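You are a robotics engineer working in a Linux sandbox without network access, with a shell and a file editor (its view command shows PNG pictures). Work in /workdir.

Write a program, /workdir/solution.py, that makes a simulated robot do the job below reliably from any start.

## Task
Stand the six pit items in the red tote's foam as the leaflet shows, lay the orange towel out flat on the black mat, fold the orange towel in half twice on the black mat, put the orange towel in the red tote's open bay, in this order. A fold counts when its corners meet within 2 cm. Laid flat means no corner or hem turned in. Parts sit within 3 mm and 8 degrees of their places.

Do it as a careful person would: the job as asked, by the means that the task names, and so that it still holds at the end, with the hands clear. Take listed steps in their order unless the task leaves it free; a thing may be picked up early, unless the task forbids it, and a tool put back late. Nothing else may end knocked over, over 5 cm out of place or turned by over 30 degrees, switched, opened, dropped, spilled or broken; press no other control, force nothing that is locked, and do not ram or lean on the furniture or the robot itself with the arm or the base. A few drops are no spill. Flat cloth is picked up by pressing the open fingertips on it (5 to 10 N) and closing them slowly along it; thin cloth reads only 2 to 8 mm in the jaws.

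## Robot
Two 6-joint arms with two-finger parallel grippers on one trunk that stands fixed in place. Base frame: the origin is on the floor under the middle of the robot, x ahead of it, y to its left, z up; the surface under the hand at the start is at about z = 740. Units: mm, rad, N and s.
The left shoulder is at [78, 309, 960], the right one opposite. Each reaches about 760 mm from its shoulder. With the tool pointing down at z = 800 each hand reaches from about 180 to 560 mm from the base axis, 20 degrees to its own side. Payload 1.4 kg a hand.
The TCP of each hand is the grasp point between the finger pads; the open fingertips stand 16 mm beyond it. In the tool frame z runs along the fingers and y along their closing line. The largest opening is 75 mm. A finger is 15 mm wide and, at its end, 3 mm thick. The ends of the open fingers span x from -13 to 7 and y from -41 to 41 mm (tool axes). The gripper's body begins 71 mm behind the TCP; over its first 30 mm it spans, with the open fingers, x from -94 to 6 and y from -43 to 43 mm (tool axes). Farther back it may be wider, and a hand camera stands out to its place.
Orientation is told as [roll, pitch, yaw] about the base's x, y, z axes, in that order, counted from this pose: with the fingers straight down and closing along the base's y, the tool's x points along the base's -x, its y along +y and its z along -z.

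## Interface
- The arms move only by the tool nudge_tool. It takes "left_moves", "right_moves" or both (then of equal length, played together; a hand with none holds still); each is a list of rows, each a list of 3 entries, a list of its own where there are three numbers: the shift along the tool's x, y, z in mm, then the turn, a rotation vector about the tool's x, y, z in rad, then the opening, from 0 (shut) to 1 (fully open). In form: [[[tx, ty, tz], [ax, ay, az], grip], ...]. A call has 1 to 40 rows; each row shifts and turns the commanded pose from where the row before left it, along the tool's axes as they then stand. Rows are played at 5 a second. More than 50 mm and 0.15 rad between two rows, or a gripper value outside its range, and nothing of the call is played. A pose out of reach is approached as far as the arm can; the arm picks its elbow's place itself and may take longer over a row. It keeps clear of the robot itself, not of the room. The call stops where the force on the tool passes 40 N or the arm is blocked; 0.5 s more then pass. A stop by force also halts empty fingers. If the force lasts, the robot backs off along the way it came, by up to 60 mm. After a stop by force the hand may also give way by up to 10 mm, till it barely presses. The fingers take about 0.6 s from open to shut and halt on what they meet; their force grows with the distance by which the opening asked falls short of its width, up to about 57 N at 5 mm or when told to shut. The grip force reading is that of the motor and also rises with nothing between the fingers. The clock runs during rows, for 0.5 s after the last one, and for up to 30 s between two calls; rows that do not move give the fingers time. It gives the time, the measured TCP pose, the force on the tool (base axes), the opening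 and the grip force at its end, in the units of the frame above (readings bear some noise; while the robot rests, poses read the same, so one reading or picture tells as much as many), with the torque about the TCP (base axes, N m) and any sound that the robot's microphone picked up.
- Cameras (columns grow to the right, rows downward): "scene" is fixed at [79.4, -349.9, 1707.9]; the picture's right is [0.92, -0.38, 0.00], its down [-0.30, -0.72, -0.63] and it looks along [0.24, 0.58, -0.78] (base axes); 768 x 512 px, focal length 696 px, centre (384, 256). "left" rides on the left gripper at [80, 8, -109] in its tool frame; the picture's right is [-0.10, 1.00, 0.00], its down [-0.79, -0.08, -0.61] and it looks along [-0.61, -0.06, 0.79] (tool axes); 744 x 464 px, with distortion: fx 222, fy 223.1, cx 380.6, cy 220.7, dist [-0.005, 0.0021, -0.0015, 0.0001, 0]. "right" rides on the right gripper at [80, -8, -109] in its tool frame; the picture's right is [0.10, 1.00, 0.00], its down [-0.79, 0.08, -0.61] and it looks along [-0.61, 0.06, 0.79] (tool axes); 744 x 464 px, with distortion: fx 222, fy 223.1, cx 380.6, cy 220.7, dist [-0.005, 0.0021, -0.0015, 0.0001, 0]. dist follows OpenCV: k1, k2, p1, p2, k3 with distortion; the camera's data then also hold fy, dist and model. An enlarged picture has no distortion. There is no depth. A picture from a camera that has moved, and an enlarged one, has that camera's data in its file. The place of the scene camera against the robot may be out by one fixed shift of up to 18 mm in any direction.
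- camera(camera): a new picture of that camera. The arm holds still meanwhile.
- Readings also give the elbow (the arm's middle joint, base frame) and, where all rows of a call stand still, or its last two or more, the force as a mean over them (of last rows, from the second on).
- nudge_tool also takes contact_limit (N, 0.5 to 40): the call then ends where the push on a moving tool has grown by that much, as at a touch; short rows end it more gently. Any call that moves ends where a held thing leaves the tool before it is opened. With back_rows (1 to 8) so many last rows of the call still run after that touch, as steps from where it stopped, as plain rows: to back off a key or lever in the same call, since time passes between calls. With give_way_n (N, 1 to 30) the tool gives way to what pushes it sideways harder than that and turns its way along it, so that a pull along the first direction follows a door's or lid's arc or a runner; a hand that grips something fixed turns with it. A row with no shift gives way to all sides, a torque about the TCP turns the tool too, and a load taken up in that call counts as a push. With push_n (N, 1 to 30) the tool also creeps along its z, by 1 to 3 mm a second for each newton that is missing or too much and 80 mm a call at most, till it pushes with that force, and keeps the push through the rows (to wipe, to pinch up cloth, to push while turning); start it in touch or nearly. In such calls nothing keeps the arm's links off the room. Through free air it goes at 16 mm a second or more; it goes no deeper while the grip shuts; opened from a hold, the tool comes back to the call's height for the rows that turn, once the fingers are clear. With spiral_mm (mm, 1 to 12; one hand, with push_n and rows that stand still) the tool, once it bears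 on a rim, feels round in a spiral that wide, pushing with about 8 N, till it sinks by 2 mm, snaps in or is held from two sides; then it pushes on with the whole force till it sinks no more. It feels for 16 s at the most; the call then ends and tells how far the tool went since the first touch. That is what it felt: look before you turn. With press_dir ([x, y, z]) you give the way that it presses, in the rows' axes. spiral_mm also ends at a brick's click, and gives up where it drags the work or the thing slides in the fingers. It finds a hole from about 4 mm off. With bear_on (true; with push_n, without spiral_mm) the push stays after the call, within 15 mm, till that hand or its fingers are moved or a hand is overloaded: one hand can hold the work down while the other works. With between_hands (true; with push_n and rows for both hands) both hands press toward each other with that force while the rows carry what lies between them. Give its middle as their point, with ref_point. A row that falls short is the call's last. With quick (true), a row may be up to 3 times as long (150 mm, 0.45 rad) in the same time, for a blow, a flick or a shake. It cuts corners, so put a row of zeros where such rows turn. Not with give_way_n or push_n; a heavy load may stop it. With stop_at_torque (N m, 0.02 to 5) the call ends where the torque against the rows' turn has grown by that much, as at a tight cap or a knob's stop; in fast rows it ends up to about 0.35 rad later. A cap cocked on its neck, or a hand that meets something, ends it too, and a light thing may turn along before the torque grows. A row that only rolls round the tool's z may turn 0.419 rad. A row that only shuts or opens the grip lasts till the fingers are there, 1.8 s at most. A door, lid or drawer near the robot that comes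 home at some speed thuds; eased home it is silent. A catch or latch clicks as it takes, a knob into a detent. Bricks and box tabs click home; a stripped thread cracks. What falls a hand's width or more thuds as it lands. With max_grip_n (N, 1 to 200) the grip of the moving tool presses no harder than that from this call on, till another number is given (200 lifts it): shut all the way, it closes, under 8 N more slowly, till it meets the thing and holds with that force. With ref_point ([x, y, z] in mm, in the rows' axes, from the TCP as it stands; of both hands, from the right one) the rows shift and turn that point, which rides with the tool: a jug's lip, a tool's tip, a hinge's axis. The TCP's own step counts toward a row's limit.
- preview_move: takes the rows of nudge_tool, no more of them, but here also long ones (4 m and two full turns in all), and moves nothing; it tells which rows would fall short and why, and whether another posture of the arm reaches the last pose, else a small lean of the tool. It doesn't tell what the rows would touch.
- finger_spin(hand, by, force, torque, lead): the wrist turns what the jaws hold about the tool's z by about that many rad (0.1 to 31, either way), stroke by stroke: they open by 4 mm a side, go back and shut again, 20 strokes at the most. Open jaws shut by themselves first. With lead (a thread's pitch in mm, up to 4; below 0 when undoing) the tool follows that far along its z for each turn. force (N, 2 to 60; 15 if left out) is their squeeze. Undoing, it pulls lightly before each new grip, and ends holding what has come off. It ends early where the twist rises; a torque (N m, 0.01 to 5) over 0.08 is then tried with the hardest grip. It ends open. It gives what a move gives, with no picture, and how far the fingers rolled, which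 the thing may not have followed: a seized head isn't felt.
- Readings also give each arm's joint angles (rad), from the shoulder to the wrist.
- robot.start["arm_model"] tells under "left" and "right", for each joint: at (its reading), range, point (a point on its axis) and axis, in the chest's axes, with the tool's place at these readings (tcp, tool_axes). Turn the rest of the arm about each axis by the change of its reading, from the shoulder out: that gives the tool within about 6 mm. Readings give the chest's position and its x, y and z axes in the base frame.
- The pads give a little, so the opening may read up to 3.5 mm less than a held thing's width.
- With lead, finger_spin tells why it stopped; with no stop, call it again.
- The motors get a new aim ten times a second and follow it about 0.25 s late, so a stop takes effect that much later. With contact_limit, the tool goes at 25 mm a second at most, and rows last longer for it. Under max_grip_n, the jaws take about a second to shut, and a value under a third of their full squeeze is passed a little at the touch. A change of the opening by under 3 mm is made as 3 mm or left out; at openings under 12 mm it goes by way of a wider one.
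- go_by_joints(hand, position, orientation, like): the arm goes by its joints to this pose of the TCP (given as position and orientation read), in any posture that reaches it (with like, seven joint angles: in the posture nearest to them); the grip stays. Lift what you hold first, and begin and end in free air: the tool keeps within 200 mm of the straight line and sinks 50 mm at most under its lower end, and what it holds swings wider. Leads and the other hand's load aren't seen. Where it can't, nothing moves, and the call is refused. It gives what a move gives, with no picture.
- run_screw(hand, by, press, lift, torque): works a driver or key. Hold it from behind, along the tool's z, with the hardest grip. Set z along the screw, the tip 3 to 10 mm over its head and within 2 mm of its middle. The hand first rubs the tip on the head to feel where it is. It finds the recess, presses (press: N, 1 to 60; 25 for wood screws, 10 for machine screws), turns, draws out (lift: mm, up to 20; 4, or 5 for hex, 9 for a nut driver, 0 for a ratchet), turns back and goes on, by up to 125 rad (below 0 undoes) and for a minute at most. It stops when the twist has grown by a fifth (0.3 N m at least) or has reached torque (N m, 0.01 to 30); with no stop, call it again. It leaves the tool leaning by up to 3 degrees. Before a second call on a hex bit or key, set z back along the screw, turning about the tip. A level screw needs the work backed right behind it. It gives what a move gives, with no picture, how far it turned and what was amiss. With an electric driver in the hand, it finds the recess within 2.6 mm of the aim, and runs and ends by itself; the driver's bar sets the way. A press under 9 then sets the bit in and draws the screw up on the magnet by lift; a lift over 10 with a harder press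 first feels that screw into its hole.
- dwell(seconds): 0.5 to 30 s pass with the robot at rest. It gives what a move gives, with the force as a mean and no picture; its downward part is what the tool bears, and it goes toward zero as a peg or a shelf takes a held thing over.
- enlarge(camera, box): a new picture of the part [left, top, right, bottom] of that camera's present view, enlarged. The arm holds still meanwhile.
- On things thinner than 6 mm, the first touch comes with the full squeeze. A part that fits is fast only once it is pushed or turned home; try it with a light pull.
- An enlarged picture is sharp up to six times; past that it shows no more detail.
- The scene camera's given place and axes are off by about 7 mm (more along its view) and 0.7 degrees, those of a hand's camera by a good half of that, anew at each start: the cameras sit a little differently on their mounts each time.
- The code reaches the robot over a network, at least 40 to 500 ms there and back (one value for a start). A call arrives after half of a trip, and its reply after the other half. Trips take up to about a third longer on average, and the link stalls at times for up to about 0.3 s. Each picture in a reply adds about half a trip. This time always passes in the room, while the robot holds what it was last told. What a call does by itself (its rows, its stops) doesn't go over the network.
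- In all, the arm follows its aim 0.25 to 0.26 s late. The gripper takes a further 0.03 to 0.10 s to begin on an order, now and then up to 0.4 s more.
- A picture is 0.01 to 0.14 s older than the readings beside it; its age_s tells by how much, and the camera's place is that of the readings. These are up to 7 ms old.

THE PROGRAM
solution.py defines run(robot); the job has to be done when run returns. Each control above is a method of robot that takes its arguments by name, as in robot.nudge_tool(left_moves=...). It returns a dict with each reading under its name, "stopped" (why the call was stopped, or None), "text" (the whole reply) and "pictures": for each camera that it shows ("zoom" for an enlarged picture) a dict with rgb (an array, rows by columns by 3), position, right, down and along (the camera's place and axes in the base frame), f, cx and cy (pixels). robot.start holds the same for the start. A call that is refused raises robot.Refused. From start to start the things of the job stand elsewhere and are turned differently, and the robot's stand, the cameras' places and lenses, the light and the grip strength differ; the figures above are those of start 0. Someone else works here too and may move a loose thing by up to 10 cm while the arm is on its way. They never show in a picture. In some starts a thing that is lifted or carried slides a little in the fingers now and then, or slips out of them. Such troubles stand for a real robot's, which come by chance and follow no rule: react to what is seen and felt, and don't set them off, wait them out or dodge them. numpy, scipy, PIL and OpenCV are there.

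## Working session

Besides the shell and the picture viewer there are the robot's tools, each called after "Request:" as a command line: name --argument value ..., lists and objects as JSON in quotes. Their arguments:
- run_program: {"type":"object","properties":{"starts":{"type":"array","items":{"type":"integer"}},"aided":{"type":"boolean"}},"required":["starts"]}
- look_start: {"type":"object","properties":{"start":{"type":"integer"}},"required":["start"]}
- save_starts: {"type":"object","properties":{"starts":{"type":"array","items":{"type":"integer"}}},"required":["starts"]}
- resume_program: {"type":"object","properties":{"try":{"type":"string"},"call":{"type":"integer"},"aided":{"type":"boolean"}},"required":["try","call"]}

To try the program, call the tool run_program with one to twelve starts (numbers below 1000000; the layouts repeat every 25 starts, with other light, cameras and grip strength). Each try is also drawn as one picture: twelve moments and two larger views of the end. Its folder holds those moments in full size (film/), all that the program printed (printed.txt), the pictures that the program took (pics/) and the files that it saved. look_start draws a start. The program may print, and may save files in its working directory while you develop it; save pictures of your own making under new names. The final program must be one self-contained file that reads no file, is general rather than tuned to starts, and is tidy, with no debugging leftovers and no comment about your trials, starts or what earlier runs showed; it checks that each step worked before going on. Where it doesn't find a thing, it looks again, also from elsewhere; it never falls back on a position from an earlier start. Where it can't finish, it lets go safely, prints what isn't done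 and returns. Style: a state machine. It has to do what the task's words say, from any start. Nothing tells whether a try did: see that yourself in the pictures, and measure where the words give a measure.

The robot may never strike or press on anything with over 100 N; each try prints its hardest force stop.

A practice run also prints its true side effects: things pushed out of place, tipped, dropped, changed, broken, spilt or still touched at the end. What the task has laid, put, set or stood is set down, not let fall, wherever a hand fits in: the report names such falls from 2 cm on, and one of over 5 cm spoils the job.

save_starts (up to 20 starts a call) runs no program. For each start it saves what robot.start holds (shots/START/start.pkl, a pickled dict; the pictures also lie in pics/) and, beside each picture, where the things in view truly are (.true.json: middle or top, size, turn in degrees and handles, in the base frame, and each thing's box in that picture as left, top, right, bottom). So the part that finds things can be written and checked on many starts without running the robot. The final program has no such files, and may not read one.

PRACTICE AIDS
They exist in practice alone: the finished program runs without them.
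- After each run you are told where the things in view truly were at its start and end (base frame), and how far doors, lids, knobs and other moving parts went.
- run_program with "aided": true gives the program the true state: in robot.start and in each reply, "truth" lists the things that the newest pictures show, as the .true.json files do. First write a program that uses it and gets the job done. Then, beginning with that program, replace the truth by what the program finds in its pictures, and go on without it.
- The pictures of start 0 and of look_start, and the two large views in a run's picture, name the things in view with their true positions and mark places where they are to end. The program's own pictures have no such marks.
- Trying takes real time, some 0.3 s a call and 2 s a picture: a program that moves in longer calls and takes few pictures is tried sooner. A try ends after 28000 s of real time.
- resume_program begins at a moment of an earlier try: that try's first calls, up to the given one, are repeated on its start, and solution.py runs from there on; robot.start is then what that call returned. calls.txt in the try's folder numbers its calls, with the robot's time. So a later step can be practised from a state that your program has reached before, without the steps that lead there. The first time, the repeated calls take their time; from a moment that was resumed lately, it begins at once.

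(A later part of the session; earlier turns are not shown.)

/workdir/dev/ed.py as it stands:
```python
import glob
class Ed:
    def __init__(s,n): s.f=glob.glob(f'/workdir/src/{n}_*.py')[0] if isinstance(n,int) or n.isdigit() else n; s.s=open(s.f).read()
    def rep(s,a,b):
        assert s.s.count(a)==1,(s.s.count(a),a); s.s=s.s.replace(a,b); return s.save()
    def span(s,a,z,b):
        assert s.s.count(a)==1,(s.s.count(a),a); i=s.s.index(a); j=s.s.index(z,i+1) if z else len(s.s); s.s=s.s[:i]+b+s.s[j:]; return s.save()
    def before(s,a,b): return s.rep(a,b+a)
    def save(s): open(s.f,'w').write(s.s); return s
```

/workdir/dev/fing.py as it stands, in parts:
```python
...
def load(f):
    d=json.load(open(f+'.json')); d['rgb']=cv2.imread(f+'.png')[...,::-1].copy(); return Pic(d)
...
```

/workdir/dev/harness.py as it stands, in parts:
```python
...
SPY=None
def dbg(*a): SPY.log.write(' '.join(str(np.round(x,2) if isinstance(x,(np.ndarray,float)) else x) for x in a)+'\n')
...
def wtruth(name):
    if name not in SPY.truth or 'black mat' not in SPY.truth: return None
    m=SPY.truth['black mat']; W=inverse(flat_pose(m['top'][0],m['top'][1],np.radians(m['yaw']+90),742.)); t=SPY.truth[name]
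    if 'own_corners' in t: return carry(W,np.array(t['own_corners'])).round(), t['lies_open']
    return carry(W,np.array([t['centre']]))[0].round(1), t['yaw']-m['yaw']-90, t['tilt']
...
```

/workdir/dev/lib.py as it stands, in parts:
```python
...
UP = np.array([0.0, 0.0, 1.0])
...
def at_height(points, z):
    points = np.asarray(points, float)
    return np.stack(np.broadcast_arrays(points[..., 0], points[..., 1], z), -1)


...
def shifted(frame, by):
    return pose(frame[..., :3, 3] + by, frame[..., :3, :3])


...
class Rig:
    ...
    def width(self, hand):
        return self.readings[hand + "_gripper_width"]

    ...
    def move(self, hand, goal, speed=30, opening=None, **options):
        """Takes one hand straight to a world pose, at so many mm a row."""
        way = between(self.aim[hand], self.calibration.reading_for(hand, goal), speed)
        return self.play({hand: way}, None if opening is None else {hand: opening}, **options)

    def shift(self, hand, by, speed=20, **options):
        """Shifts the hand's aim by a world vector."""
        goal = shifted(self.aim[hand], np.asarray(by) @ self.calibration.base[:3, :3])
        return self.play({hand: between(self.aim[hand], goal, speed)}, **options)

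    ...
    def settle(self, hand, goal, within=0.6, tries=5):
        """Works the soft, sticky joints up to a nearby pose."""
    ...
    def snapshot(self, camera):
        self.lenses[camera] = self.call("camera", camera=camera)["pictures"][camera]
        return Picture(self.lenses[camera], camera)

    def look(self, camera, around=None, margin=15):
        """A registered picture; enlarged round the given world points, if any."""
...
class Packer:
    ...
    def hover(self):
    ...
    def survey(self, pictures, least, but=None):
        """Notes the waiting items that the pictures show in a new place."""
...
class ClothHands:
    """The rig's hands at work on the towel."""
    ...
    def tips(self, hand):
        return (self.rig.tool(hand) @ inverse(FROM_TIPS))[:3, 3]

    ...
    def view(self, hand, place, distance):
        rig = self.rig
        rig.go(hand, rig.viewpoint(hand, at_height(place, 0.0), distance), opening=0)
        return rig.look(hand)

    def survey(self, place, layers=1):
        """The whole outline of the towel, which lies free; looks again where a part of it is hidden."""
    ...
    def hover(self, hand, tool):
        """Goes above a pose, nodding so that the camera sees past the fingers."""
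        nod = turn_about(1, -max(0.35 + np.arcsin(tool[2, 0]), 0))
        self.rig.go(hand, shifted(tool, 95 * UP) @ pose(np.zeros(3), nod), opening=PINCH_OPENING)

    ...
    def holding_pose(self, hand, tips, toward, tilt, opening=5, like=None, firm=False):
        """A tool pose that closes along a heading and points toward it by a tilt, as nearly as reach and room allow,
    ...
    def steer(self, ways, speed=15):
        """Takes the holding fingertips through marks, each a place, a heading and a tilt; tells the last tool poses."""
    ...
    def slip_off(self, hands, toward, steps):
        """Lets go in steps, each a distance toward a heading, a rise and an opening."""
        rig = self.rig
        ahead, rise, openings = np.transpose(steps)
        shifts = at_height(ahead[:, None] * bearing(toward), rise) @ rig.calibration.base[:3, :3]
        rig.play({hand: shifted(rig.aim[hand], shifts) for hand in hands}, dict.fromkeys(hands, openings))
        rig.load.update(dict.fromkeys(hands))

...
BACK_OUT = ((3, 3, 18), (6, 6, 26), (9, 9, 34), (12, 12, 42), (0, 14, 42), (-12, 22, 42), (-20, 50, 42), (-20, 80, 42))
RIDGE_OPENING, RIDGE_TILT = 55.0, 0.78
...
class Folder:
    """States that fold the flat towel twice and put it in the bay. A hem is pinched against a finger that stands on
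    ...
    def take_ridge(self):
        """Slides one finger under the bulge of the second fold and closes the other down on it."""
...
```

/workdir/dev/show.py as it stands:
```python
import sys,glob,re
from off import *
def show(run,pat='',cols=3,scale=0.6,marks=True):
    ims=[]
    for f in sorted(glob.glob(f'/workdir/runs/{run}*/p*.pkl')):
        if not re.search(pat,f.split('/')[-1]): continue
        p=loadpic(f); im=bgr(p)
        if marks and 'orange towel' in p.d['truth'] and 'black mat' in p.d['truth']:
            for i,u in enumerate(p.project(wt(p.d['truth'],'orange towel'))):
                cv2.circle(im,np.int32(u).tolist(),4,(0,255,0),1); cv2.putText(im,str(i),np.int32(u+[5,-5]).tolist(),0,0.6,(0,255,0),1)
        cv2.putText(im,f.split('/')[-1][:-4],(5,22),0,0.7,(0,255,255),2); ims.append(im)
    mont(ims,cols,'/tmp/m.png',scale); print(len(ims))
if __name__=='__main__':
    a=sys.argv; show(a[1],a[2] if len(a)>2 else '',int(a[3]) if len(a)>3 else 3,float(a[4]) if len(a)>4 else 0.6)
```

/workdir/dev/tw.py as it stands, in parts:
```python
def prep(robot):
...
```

```bash
cd /workdir/dev; ./T '046' | cut -c1-150; python3 show.py '046' 'p(0[3-9][0-9]|1)' 5 0.42
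```

```text
== /workdir/runs/046_start2/log.txt
STATE begin call 0 real 0
STATE look_at_fingers call 3 real 9
STATE begin call 7 real 19
STATE inspect call 7 real 19
 BOX 0.95 [-27 1] [407 288] (-165,-195 a89 b3) (-158,206 a84 b0) (120,161 a81 b1) (105,-190 a104 b1)
TOWEL [[110,166,5],[108,-191,3],[-165,-193,3],[-156,206,3]] 0.99
STATE plan_first_fold call 13 real 31
STATE take_hem call 13 real 31
 corner l [-160 206] true-seen [4,0,3]
 PINCH left [-138 171] closing 179.0 lean -6.0 width 4.2 tips [-137 164 35]
 corner r [-166 -193] true-seen [0,1,3]
 PINCH right [-144 -158] closing 179.0 lean 0.0 width 4.0 tips [-145 -157 25]
STATE raise_edge call 31 real 130
 steered l [-110 165 100] [-110 165 101] f[ 0.01 -0.11 -0.99] w4.2 r [-110 -157 100] [-110 -156 107] f[ 0.01 0.01 -1 ] w4.0
STATE lay_over call 32 real 142
 corner l [ 1 201] true-seen [0,0,6]
 corner r [ -4 -195] true-seen [1,0,3]
 steered l [-70 175 63] [-65 176 65] f[-0.28 -0.11 -0.95] w4.0 r [ -75 -150 63] [ -72 -149 71] f[-0.29 0.22 -0.93] w4.0
 corner l [ 1 201] true-seen [0,0,6] [-65,3,71]
 corner r [ -3 -193] true-seen [0,-2,3] [-76,12,65]
 steered l [-45 176 26] [-41 177 28] f[-0.4 -0.11 -0.91] w4.0 r [ -49 -149 26] [ -47 -146 34] f[-0.28 0.32 -0.9 ] w4.0
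STATE check_fold call 42 real 193
 BOX 0.46 [-66 6] [412 135] (-119,-204 a66 b5) (-134,202 a90 b1) (-41,212 a127 b0) (-2,198 a96 b0)
TOWEL [[2,201,6],[-1,-192,3],[-38,-187,32],[-57,207,17]] 0.52
 GAP survey pairs [[-37,5,29],[-59,6,11]] at [ -1 -192 3]
STATE plan_second_fold call 47 real 209
Setback: the towel shows no corner where one is needed.
6
```

View /tmp/m.png

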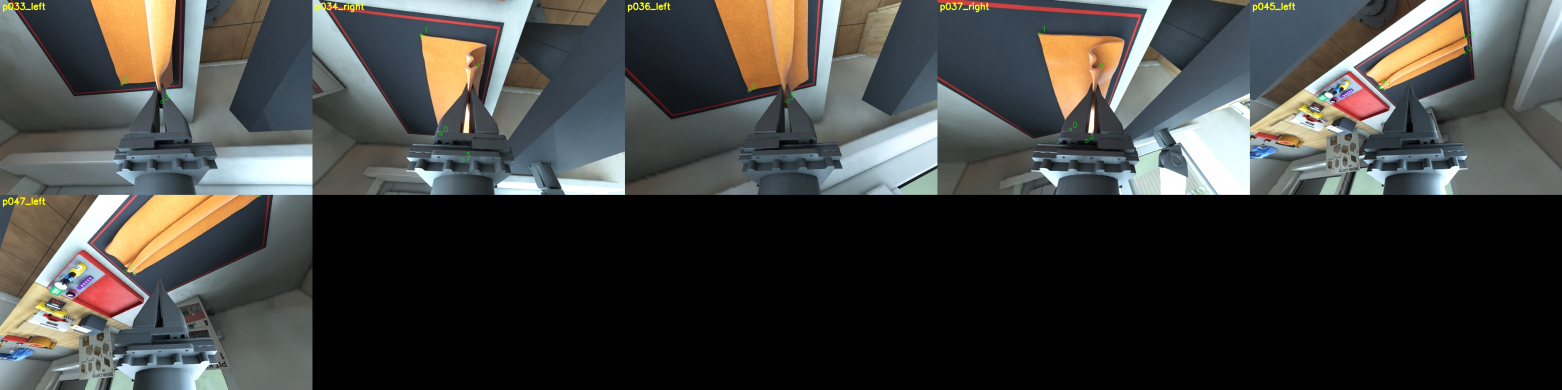

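```bash
cd /workdir/dev; cat crop.py | head -12; python3 crop.py 046/34,385,170,110 046/37,385,170,110 046/36,385,150,140 046/47,400,130,130 045/36,385,170,110 045/49,330,130,120
```

```text
import sys,pickle,cv2,numpy as np
ims=[]
for a in sys.argv[1:]:
    f,x,y,r=a.split(','); x,y,r=int(x),int(y),int(r)
    d=pickle.load(open(f'/workdir/runs/{f}.pkl','rb')); im=cv2.imdecode(d['rgb'],1)[...,::-1]
    im=cv2.copyMakeBorder(im,r,r,r,r,0)[y:y+2*r,x:x+2*r]
    ims.append(cv2.resize(im,(450,450),interpolation=cv2.INTER_CUBIC))
cv2.imwrite('/tmp/m.png',np.hstack(ims))Traceback (most recent call last):
  File "/workdir/dev/crop.py", line 5, in <module>
    d=pickle.load(open(f'/workdir/runs/{f}.pkl','rb')); im=cv2.imdecode(d['rgb'],1)[...,::-1]
                  ~~~~^^^^^^^^^^^^^^^^^^^^^^^^^^^^^^^
FileNotFoundError: [Errno 2] No such file or directory: '/workdir/runs/046/34.pkl'
```

View /tmp/m.png

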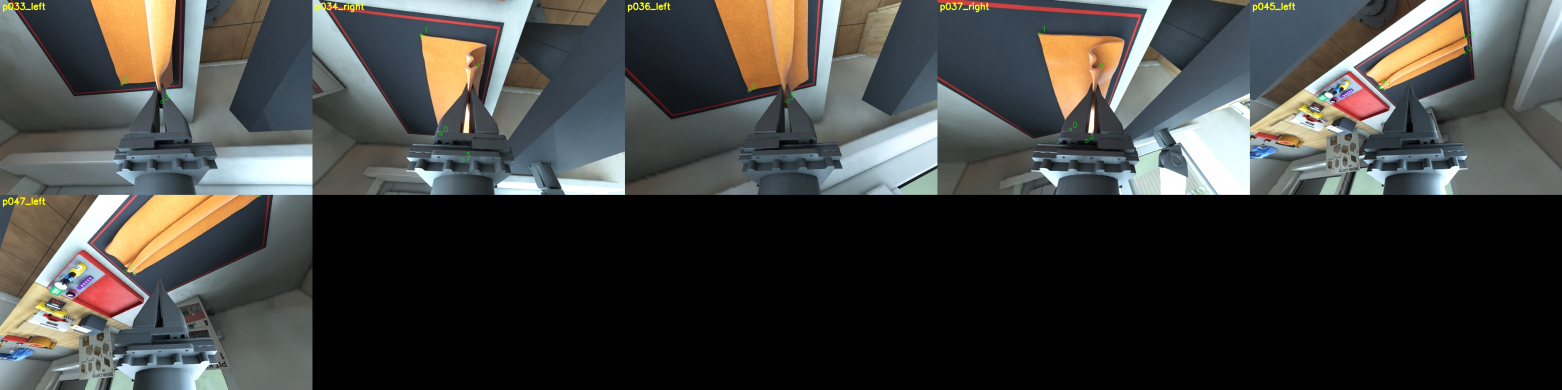

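```bash
cd /workdir/dev; cat > crop.py <<'E'
import sys,pickle,cv2,glob,numpy as np
ims=[]
for a in sys.argv[1:]:
    f,x,y,r=a.split(','); x,y,r=int(x),int(y),int(r); run,n=f.split('/')
    d=pickle.load(open(glob.glob(f'/workdir/runs/{run}*/p{int(n):03d}_*.pkl')[0],'rb')); im=cv2.imdecode(d['rgb'],1)[...,::-1]
    im=cv2.copyMakeBorder(im,r,r,r,r,0)[y:y+2*r,x:x+2*r]
    ims.append(cv2.resize(im,(380,380),interpolation=cv2.INTER_CUBIC))
cv2.imwrite('/tmp/m.png',np.hstack(ims))
E
python3 crop.py 046/37,385,170,110 046/36,385,150,140 046/47,400,130,130 045/49,330,130,120
```

```text
(no output)
```

View /tmp/m.png

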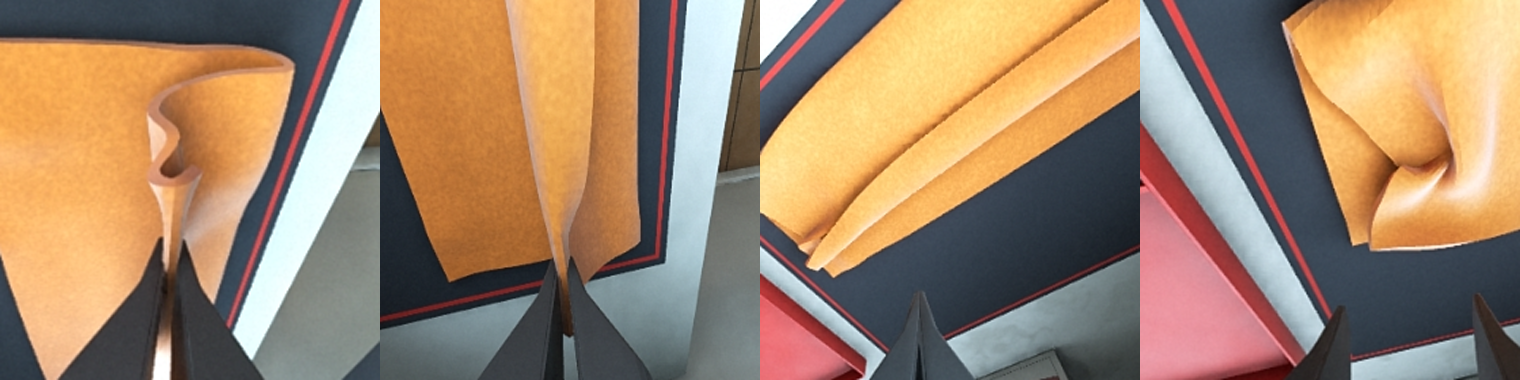

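```bash
cd /workdir/dev
cat >> fx.py <<'E'
def stack(rig,tag):
    rig.snapshot('scene'); c=wtruth('orange towel')[0][[3,0,1,2]]; dbg('  STACK',tag,'along',c[1:,1]-c[0,1],'side',c[1:,0]-c[0,0],'z',c[:,2],'at',c[0,:2],'call',SPY.n); return c
def stroke(rig,C,h,p,by,z,opening=0,toward=np.pi/2):
    T=C.holding_pose(h,at_height(p,z),toward,0,opening)[0]
    rig.move(h,shifted(T,35*UP),opening=opening); rig.move(h,T,speed=10); rig.settle(h,T,within=1.5,tries=2); a=C.tips(h); F=rig.readings[h+'_wrist_force']
    rig.shift(h,at_height(by,0.),speed=4); b=C.tips(h); rig.shift(h,35*UP); dbg('  stroke',a.round(),b.round(),F)
    return stack(rig,'')
def strokes(robot):
    rig=prep(robot); C=ClothHands(rig); h='left'; c=stack(rig,'start')
    C.hover(h,C.holding_pose(h,np.array([85,130,0.]),np.pi/2,0)[0]); rig.look(h)
    for z in (27,23,19): c=stroke(rig,C,h,c[3,:2]+[-25,-30],np.array([0,10.]),z)
    c=stroke(rig,C,h,c[3,:2]+[-25,-30],np.array([0,-15.]),14)
    for z in (26,20): c=stroke(rig,C,h,c[3,:2]+[-25,-150],np.array([0,14.]),z)
    C.view(h,np.array([60,100.]),200)
E
./X "strokes(robot)"
```

```text
(no output)
```

Request:
resume_program --try "044_start2" --call 461 --aided true

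```text
start 2: the program ran to its end; ended at 1046 s after 50 calls; force stops 0; side effects: none; picture: runs/047_start2/film.png
truly, at the start (base frame, mm): yellow oil bottle middle [331.0, 49.0, 781.0], turned -98.0 degrees; blue cleaner bottle middle [533.0, 77.0, 778.0], turned 140.0 degrees; clear wheel tube middle [435.0, 94.0, 766.0], turned -50.0 degrees; green battery tin middle [536.0, 157.0, 759.0], turned -40.0 degrees; purple step gauge middle [372.0, 60.0, 756.0], turned -88.0 degrees; pink grease pot middle [284.0, -58.0, 759.0], turned 54.0 degrees; orange towel middle [460.0, 268.0, 768.0], its own corners [[373.0, 310.0, 745.0], [477.0, 198.0, 745.0], [396.0, 250.0, 769.0], [551.0, 367.0, 746.0]], 22% lying open; black mat top [435.0, 160.0, 742.0], turned -90.0 degrees; red tote's open bay top [471.0, -230.0, 744.0], turned -90.0 degrees; red tote middle [425.0, -230.0, 754.0], turned -90.0 degrees
truly, at the end (base frame, mm): yellow oil bottle middle [303.0, -137.0, 793.0], turned -127.0 degrees; blue cleaner bottle middle [303.0, -187.0, 790.0], turned 108.0 degrees; clear wheel tube middle [302.0, -241.0, 778.0], turned -66.0 degrees; green battery tin middle [303.0, -307.0, 771.0], turned 90.0 degrees; purple step gauge middle [345.0, -194.0, 768.0], turned -90.0 degrees; pink grease pot middle [344.0, -288.0, 771.0], turned 54.0 degrees; orange towel middle [473.0, 238.0, 754.0], its own corners [[544.0, 327.0, 752.0], [546.0, 332.0, 768.0], [538.0, 314.0, 771.0], [539.0, 327.0, 745.0]], 27% lying open; black mat top [435.0, 160.0, 742.0], turned -90.0 degrees; red tote's open bay top [469.0, -229.0, 744.0], turned -90.0 degrees; black motor box middle [340.0, -470.0, 758.0], turned 7.0 degrees; yellow wheel box middle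 [348.0, -545.0, 755.0], turned -4.0 degrees; red tote middle [423.0, -229.0, 754.0], turned -90.0 degrees; shipping label middle [508.0, -505.0, 815.0], turned -90.0 degrees; white shell box middle [395.0, -630.0, 774.0], turned 0.0 degrees; pit kit leaflet middle [797.0, -78.0, 873.0], turned -89.0 degrees; label feeder middle [546.0, -505.0, 777.0], turned -90.0 degrees
real 102 s
```

```bash
cd /workdir/dev; ./T '047' | cut -c1-150
```

```text
== /workdir/runs/047_start2/log.txt
STATE begin call 0 real 0
STATE look_at_fingers call 3 real 8
 STACK start along [ 1 6 -13] side [ 5 7 -2] z [ 3 10 27 31] at [109 178] call 8
 stroke [ 83 135 28] [ 83 143 27] [-4.3,-0.4,0.9]
 STACK along [ 1 6 -13] side [ 5 7 -2] z [ 3 10 27 31] at [109 178] call 15
 stroke [ 82 136 23] [ 81 141 22] [-1.2,-0.5,0.7]
 STACK along [ 1 6 -13] side [ 5 7 -2] z [ 3 10 27 31] at [109 178] call 21
 stroke [ 83 136 20] [ 82 140 17] [0.4,1.4,1.3]
 STACK along [ 1 6 -13] side [ 5 7 -1] z [ 3 10 27 31] at [108 179] call 27
 stroke [ 83 137 13] [ 80 124 15] [-5.6,0.2,1.9]
 STACK along [ 0 6 -13] side [ 5 7 -2] z [ 3 10 26 29] at [104 167] call 34
 stroke [74 5 20] [73 17 20] [2.4,-0.6,-0.8]
 STACK along [ 0 6 -13] side [ 5 7 -2] z [ 3 10 26 29] at [104 167] call 41
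 stroke [77 5 15] [74 11 16] [5.4,-0.4,1.3]
 STACK along [ 0 5 -13] side [ 5 7 -1] z [ 3 10 26 29] at [104 167] call 48
```

```bash
cd /workdir/dev
cat >> fx.py <<'E'
def hangs(robot,trials):
    rig=prep(robot); F=Folder(rig); C=F.cloth; F.folds=2; stack(rig,'start')
    F.spread=C.survey(np.array([40,80.]),4); F.take_ridge(); h=F.hand; stack(rig,'gripped'); u=np.pi/2; x=0
    C.steer({h:[(at_height(C.tips(h),24.),u,.78),(np.array([x,-200,24.]),u,.78)]}); rig.look(h)
    for z,t in trials:
        t=np.radians(t); y=-200+max(z-60,0)*(1 if z>150 else .7)
        C.steer({h:[(np.array([x,-190,80.]),u,(t+.78)/2),(np.array([x,y,z]),u,t)]}); stack(rig,f'up {z}'); rig.look('scene',np.array([[x-90,-250,0],[x+90,30,0],[x,y,z]]))
        C.steer({h:[(np.array([x,y-15,z-30]),u,t),(np.array([x,-185,60.]),u,t),(np.array([x,-205,20.]),u,.78)]},12); stack(rig,'down')
    C.slip_off([h],u,BACK_OUT); stack(rig,'released'); C.view(h,np.array([x,-100.]),200)
E
./X "hangs(robot,[(120,20),(165,20),(200,45),(200,15)])"
```

```text
(no output)
```

Request:
resume_program --try "044_start2" --call 461 --aided true

```text
start 2: the program ran to its end; ended at 1070 s after 50 calls; force stops 0; side effects: none; picture: runs/048_start2/film.png
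truly, at the start (base frame, mm): yellow oil bottle middle [331.0, 49.0, 781.0], turned -98.0 degrees; blue cleaner bottle middle [533.0, 77.0, 778.0], turned 140.0 degrees; clear wheel tube middle [435.0, 94.0, 766.0], turned -50.0 degrees; green battery tin middle [536.0, 157.0, 759.0], turned -40.0 degrees; purple step gauge middle [372.0, 60.0, 756.0], turned -88.0 degrees; pink grease pot middle [284.0, -58.0, 759.0], turned 54.0 degrees; orange towel middle [460.0, 268.0, 768.0], its own corners [[373.0, 310.0, 745.0], [477.0, 198.0, 745.0], [396.0, 250.0, 769.0], [551.0, 367.0, 746.0]], 22% lying open; black mat top [435.0, 160.0, 742.0], turned -90.0 degrees; red tote's open bay top [471.0, -230.0, 744.0], turned -90.0 degrees; red tote middle [425.0, -230.0, 754.0], turned -90.0 degrees
truly, at the end (base frame, mm): yellow oil bottle middle [303.0, -137.0, 793.0], turned -127.0 degrees; blue cleaner bottle middle [303.0, -187.0, 790.0], turned 108.0 degrees; clear wheel tube middle [302.0, -241.0, 778.0], turned -66.0 degrees; green battery tin middle [303.0, -307.0, 771.0], turned 90.0 degrees; purple step gauge middle [345.0, -194.0, 768.0], turned -90.0 degrees; pink grease pot middle [344.0, -288.0, 771.0], turned 53.0 degrees; orange towel middle [424.0, 28.0, 755.0], its own corners [[481.0, 125.0, 752.0], [486.0, 130.0, 765.0], [511.0, 99.0, 756.0], [476.0, 121.0, 745.0]], 28% lying open; black mat top [435.0, 160.0, 742.0], turned -90.0 degrees; red tote's open bay top [469.0, -229.0, 744.0], turned -90.0 degrees; red tote middle [423.0, -229.0, 754.0], turned -90.0 degrees; pit kit leaflet middle [797.0, -78.0, 873.0], turned -89.0 degrees
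real 237 s
```

```bash
cd /workdir/dev; ./T '048' | cut -c1-150;  python3 show.py '048' 'p0[2-9][0-9]' 5 0.42
```

```text
== /workdir/runs/048_start2/log.txt
STATE begin call 0 real 0
STATE look_at_fingers call 3 real 8
 STACK start along [ 1 6 -13] side [ 5 7 -2] z [ 3 10 27 31] at [109 178] call 8
 BOX 0.23 [44 88] [199 141] (-26,-7 a94 b3) (-18,180 a95 b1) (118,184 a76 b1) (112,-15 a82 b5)
TOWEL [[114,179,10],[116,184,27],[107,165,31],[109,178,3]] 0.27
 GAP survey 21 [[5,1,7],[7,6,24],[-2,-13,28]] at [109 178 3]
 STACK gripped along [ 1 4 -21] side [5 8 2] z [ 3 10 27 32] at [109 177] call 20
 steered r [ 0 -200 24] [ -4 -205 18] f[-0.01 0.69 -0.73] w7.3
 steered r [ 0 -158 120] [ -4 -164 111] f[-0.03 0.3 -0.95] w7.0
 STACK up 120 along [ 1 6 -18] side [5 7 6] z [ 3 10 27 32] at [ 43 -41] call 24
 steered r [ 0 -205 20] [ -7 -212 18] f[-0.02 0.58 -0.82] w6.8
 STACK down along [ 2 5 -18] side [5 8 5] z [ 3 10 28 32] at [ 43 -42] call 28
 steered r [ 0 -95 165] [ -4 -99 151] f[ 0.07 0.41 -0.91] w6.8
 STACK up 165 along [ 2 7 -10] side [5 9 8] z [ 3 9 26 27] at [ 43 -42] call 30
 steered r [ 0 -205 20] [ -6 -210 19] f[-0.02 0.59 -0.81] w6.6
 STACK down along [ 1 5 -14] side [5 9 8] z [ 3 10 28 31] at [ 43 -42] call 34
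 steered r [ 0 -60 200] [ -2 -64 180] f[-0.02 0.66 -0.75] w6.6
 STACK up 200 along [ 2 8 14] side [ 6 14 14] z [ 3 8 13 23] at [ 41 -48] call 36
 steered r [ 0 -205 20] [ -9 -214 19] f[-0.02 0.67 -0.75] w6.6
 STACK down along [ 2 6 -6] side [ 5 10 12] z [ 3 10 24 30] at [ 38 -43] call 40
 steered r [ 0 -60 200] [ -3 -63 182] f[ 0.27 0.31 -0.91] w6.4
 STACK up 200 along [ 5 16 -12] side [ 5 11 37] z [ 3 7 12 31] at [ 41 -39] call 42
 steered r [ 0 -205 20] [ -4 -214 20] f[-0.02 0.58 -0.82] w5.9
 STACK down along [ 3 9 -22] side [ 5 10 35] z [ 3 10 23 14] at [ 41 -39] call 46
 STACK released along [ 4 9 -22] side [ 5 10 35] z [ 3 10 23 14] at [ 41 -39] call 48
10
```

View /tmp/m.png

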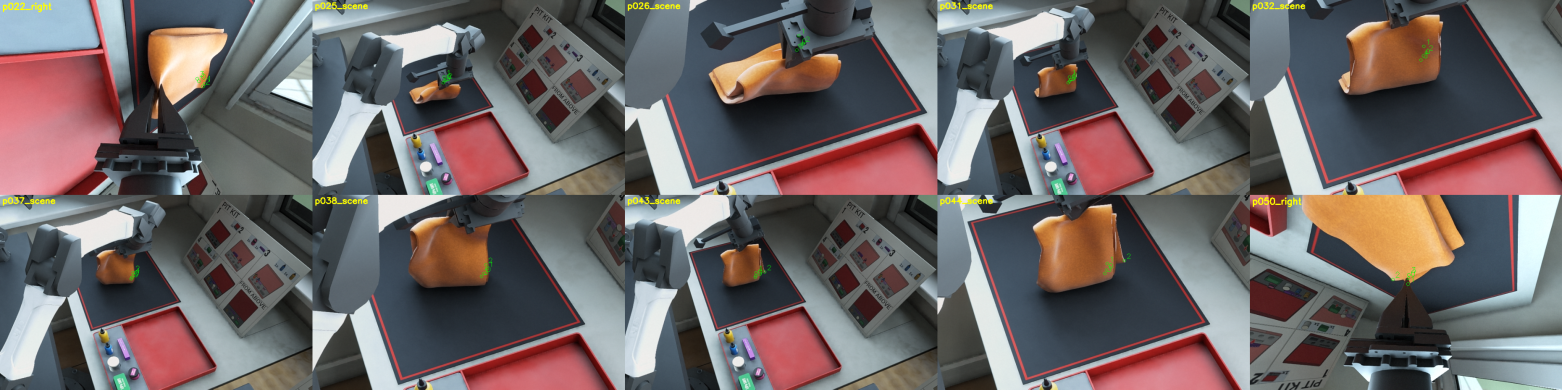

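```bash
cd /workdir/dev
cat > e_.py <<'E'
from ed import Ed
e=Ed(55)
e.rep("/ 2 * to_lower_finger)}, {hand: openings})","/ 2 * K[0] * to_lower_finger)}, {hand: openings},\n                 max_grip_n=K[1])")
e.rep("RIDGE_OPENING, RIDGE_TILT = 55.0, 0.78","RIDGE_OPENING, RIDGE_TILT = 55.0, 0.78\nK = [1, 200]")
E
python3 e_.py; cat >> fx.py <<'E'
def grasps(robot,trials):
    rig=prep(robot); F=Folder(rig); C=F.cloth; F.folds=2; stack(rig,'start'); at=np.array([40,80.]); u=np.pi/2; x=0
    for k,f,z,t in trials:
        K[:]=k,f; dbg('TRIAL',k,f,z,t); t=np.radians(t)
        F.spread=C.survey(at,4); F.take_ridge(); h=F.hand; stack(rig,f'gripped w{rig.width(h)}'); rig.look(h)
        C.steer({h:[(at_height(C.tips(h),34.),u,.78),(np.array([x,-200,34.]),u,.78)]}); y=-200+z-60
        C.steer({h:[(np.array([x,-190,80.]),u,(t+.78)/2),(np.array([x,y,z]),u,t)]}); stack(rig,f'up {z}')
        C.steer({h:[(np.array([x,y-15,z-30]),u,t),(np.array([x,-185,60.]),u,t),(np.array([x,-205,20.]),u,.78)]},12)
        C.slip_off([h],u,BACK_OUT); stack(rig,'released'); at=np.array([x,-110.])
    C.view(h,at,200)
E
./X "grasps(robot,[(-1,200,185,45),(-1,200,185,45)])"
```

```text
(no output)
```

Request:
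resume_program --try "044_start2" --call 461 --aided true

```text
start 2: the program ran to its end; ended at 1062 s after 42 calls; force stops 0; side effects: none; picture: runs/049_start2/film.png
truly, at the start (base frame, mm): yellow oil bottle middle [331.0, 49.0, 781.0], turned -98.0 degrees; blue cleaner bottle middle [533.0, 77.0, 778.0], turned 140.0 degrees; clear wheel tube middle [435.0, 94.0, 766.0], turned -50.0 degrees; green battery tin middle [536.0, 157.0, 759.0], turned -40.0 degrees; purple step gauge middle [372.0, 60.0, 756.0], turned -88.0 degrees; pink grease pot middle [284.0, -58.0, 759.0], turned 54.0 degrees; orange towel middle [460.0, 268.0, 768.0], its own corners [[373.0, 310.0, 745.0], [477.0, 198.0, 745.0], [396.0, 250.0, 769.0], [551.0, 367.0, 746.0]], 22% lying open; black mat top [435.0, 160.0, 742.0], turned -90.0 degrees; red tote's open bay top [471.0, -230.0, 744.0], turned -90.0 degrees; red tote middle [425.0, -230.0, 754.0], turned -90.0 degrees
truly, at the end (base frame, mm): yellow oil bottle middle [303.0, -137.0, 793.0], turned -127.0 degrees; blue cleaner bottle middle [303.0, -187.0, 790.0], turned 108.0 degrees; clear wheel tube middle [302.0, -241.0, 778.0], turned -66.0 degrees; green battery tin middle [303.0, -307.0, 771.0], turned 90.0 degrees; purple step gauge middle [345.0, -194.0, 768.0], turned -90.0 degrees; pink grease pot middle [344.0, -288.0, 771.0], turned 54.0 degrees; orange towel middle [417.0, 33.0, 755.0], its own corners [[489.0, 123.0, 754.0], [481.0, 123.0, 766.0], [481.0, 110.0, 772.0], [484.0, 123.0, 745.0]], 25% lying open; red tote's open bay top [469.0, -229.0, 744.0], turned -90.0 degrees; red tote middle [423.0, -228.0, 754.0], turned -90.0 degrees; pit kit leaflet middle [797.0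, -78.0, 873.0], turned -89.0 degrees; black motor box middle [340.0, -470.0, 758.0], turned 7.0 degrees

    ~~~~~~~~~~~~~~~~~^^
  File "solution.py", line 1990, in check_holds
    raise StepFailed(f"the {hand} hand does not hold the towel")
<run_path>.StepFailed: the right hand does not hold the towel
real 100 s
```

```bash
cd /workdir/dev; ./X "grasps(robot,[(-0.5,5,185,45),(-0.5,5,185,45)])"
```

```text
(no output)
```

Request:
resume_program --try "044_start2" --call 461 --aided true

```text
start 2: the program ran to its end; ended at 1081 s after 51 calls; force stops 0; side effects: none; picture: runs/050_start2/film.png
truly, at the start (base frame, mm): yellow oil bottle middle [331.0, 49.0, 781.0], turned -98.0 degrees; blue cleaner bottle middle [533.0, 77.0, 778.0], turned 140.0 degrees; clear wheel tube middle [435.0, 94.0, 766.0], turned -50.0 degrees; green battery tin middle [536.0, 157.0, 759.0], turned -40.0 degrees; purple step gauge middle [372.0, 60.0, 756.0], turned -88.0 degrees; pink grease pot middle [284.0, -58.0, 759.0], turned 54.0 degrees; orange towel middle [460.0, 268.0, 768.0], its own corners [[373.0, 310.0, 745.0], [477.0, 198.0, 745.0], [396.0, 250.0, 769.0], [551.0, 367.0, 746.0]], 22% lying open; black mat top [435.0, 160.0, 742.0], turned -90.0 degrees; red tote's open bay top [471.0, -230.0, 744.0], turned -90.0 degrees; red tote middle [425.0, -230.0, 754.0], turned -90.0 degrees
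truly, at the end (base frame, mm): yellow oil bottle middle [303.0, -137.0, 793.0], turned -127.0 degrees; blue cleaner bottle middle [303.0, -187.0, 790.0], turned 108.0 degrees; clear wheel tube middle [302.0, -241.0, 778.0], turned -66.0 degrees; green battery tin middle [303.0, -307.0, 771.0], turned 90.0 degrees; purple step gauge middle [345.0, -194.0, 768.0], turned -90.0 degrees; pink grease pot middle [344.0, -288.0, 771.0], turned 54.0 degrees; orange towel middle [425.0, 33.0, 756.0], its own corners [[492.0, 129.0, 754.0], [498.0, 103.0, 762.0], [504.0, 98.0, 770.0], [488.0, 128.0, 745.0]], 26% lying open; black mat top [435.0, 160.0, 742.0], turned -90.0 degrees; red tote's open bay top [469.0, -229.0, 744.0], turned -90.0 degrees; red tote middle [423.0, -229.0, 754.0], turned -90.0 degrees; pit kit leaflet middle [797.0, -78.0, 873.0], turned -89.0 degrees
real 123 s
```

```bash
cd /workdir/dev; for r in 049 050; do ./T $r | grep "TRIAL\|STACK\|Setb\|rror\| 185\]"; done
```

```text
 STACK start along [ 1 6 -13] side [ 5 7 -2] z [ 3 10 27 31] at [109 178] call 8
TRIAL -1 200 185 45
 STACK gripped w8.1 along [ 1 6 -13] side [ 5 7 -1] z [ 3 10 27 31] at [109 178] call 20
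 steered r [ 0 -75 185] [ -0 -77 189] f[ 0 0.71 -0.71] w8.1
 STACK up 185 along [ 4 11 5] side [ 5 -1 5] z [ 3 7 9 40] at [ 50 -38] call 24
 STACK released along [ 0 0 -13] side [ 5 -3 -3] z [ 3 12 24 30] at [ 49 -37] call 27
TRIAL -1 200 185 45
 STACK start along [ 1 6 -13] side [ 5 7 -2] z [ 3 10 27 31] at [109 178] call 8
TRIAL -0.5 5 185 45
 STACK gripped w20.2 along [ 1 5 -13] side [ 5 7 -2] z [ 3 10 27 31] at [109 178] call 21
 steered r [ 0 -75 185] [ -0 -76 189] f[ 0.01 0.71 -0.7 ] w20.2
 STACK up 185 along [3 2 2] side [6 6 7] z [ 3 7 14 40] at [ 57 -45] call 25
 STACK released along [ 1 -9 -17] side [4 4 2] z [ 3 12 22 30] at [ 54 -40] call 28
TRIAL -0.5 5 185 45
 STACK gripped w13.0 along [ 1 -9 -22] side [4 4 3] z [ 3 12 23 29] at [ 54 -40] call 42
 steered r [ 0 -75 185] [ -1 -76 187] f[ 0 0.71 -0.71] w11.0
 STACK up 185 along [ 3 -14 -18] side [ 4 12 21] z [ 3 9 21 59] at [ 53 -32] call 46
 STACK released along [ 1 -25 -30] side [ 4 10 16] z [ 3 12 20 28] at [ 53 -32] call 49
```

```bash
cd /workdir; ls; ls dev src 2>/dev/null; wc -l src/*.py
```

```text
dev
old
pics
runs
shots
solution.py
src
start0
dev:
L
T
X
__pycache__
base.py
build.py
bundle0.py
crop.py
e1.py
e10.py
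e11.py
e12.py
e13.py
e2.py
e3.py
e4.py
e5.py
e6.py
e7.py
e8.py
e9.py
e_.py
ed.py
errm.py
fing.py
full.py
fx.py
geo0.py
harness.py
kin0.py
lib.py
mont.py
off.py
plot.py
room.py
show.py
summ.py
t1.py
t_coarse.py
t_col.py
t_find.py
t_flip.py
t_heap.py
t_hull.py
t_item.py
t_or.py
t_plan.py
t_shape.py
t_shape2.py
t_sp.py
trk.pkl
trk0.py
trk2.pkl
ttrace.py
tw.py

src:
00_head.py
10_arm.py
20_picture.py
25_station.py
30_rig.py
35_finding.py
40_items.py
45_cloth.py
50_towel.py
55_folding.py
90_main.py
    19 src/00_head.py
   173 src/10_arm.py
   178 src/20_picture.py
   289 src/25_station.py
   436 src/30_rig.py
   218 src/35_finding.py
   403 src/40_items.py
   315 src/45_cloth.py
   145 src/50_towel.py
   174 src/55_folding.py
    62 src/90_main.py
  2412 total
```

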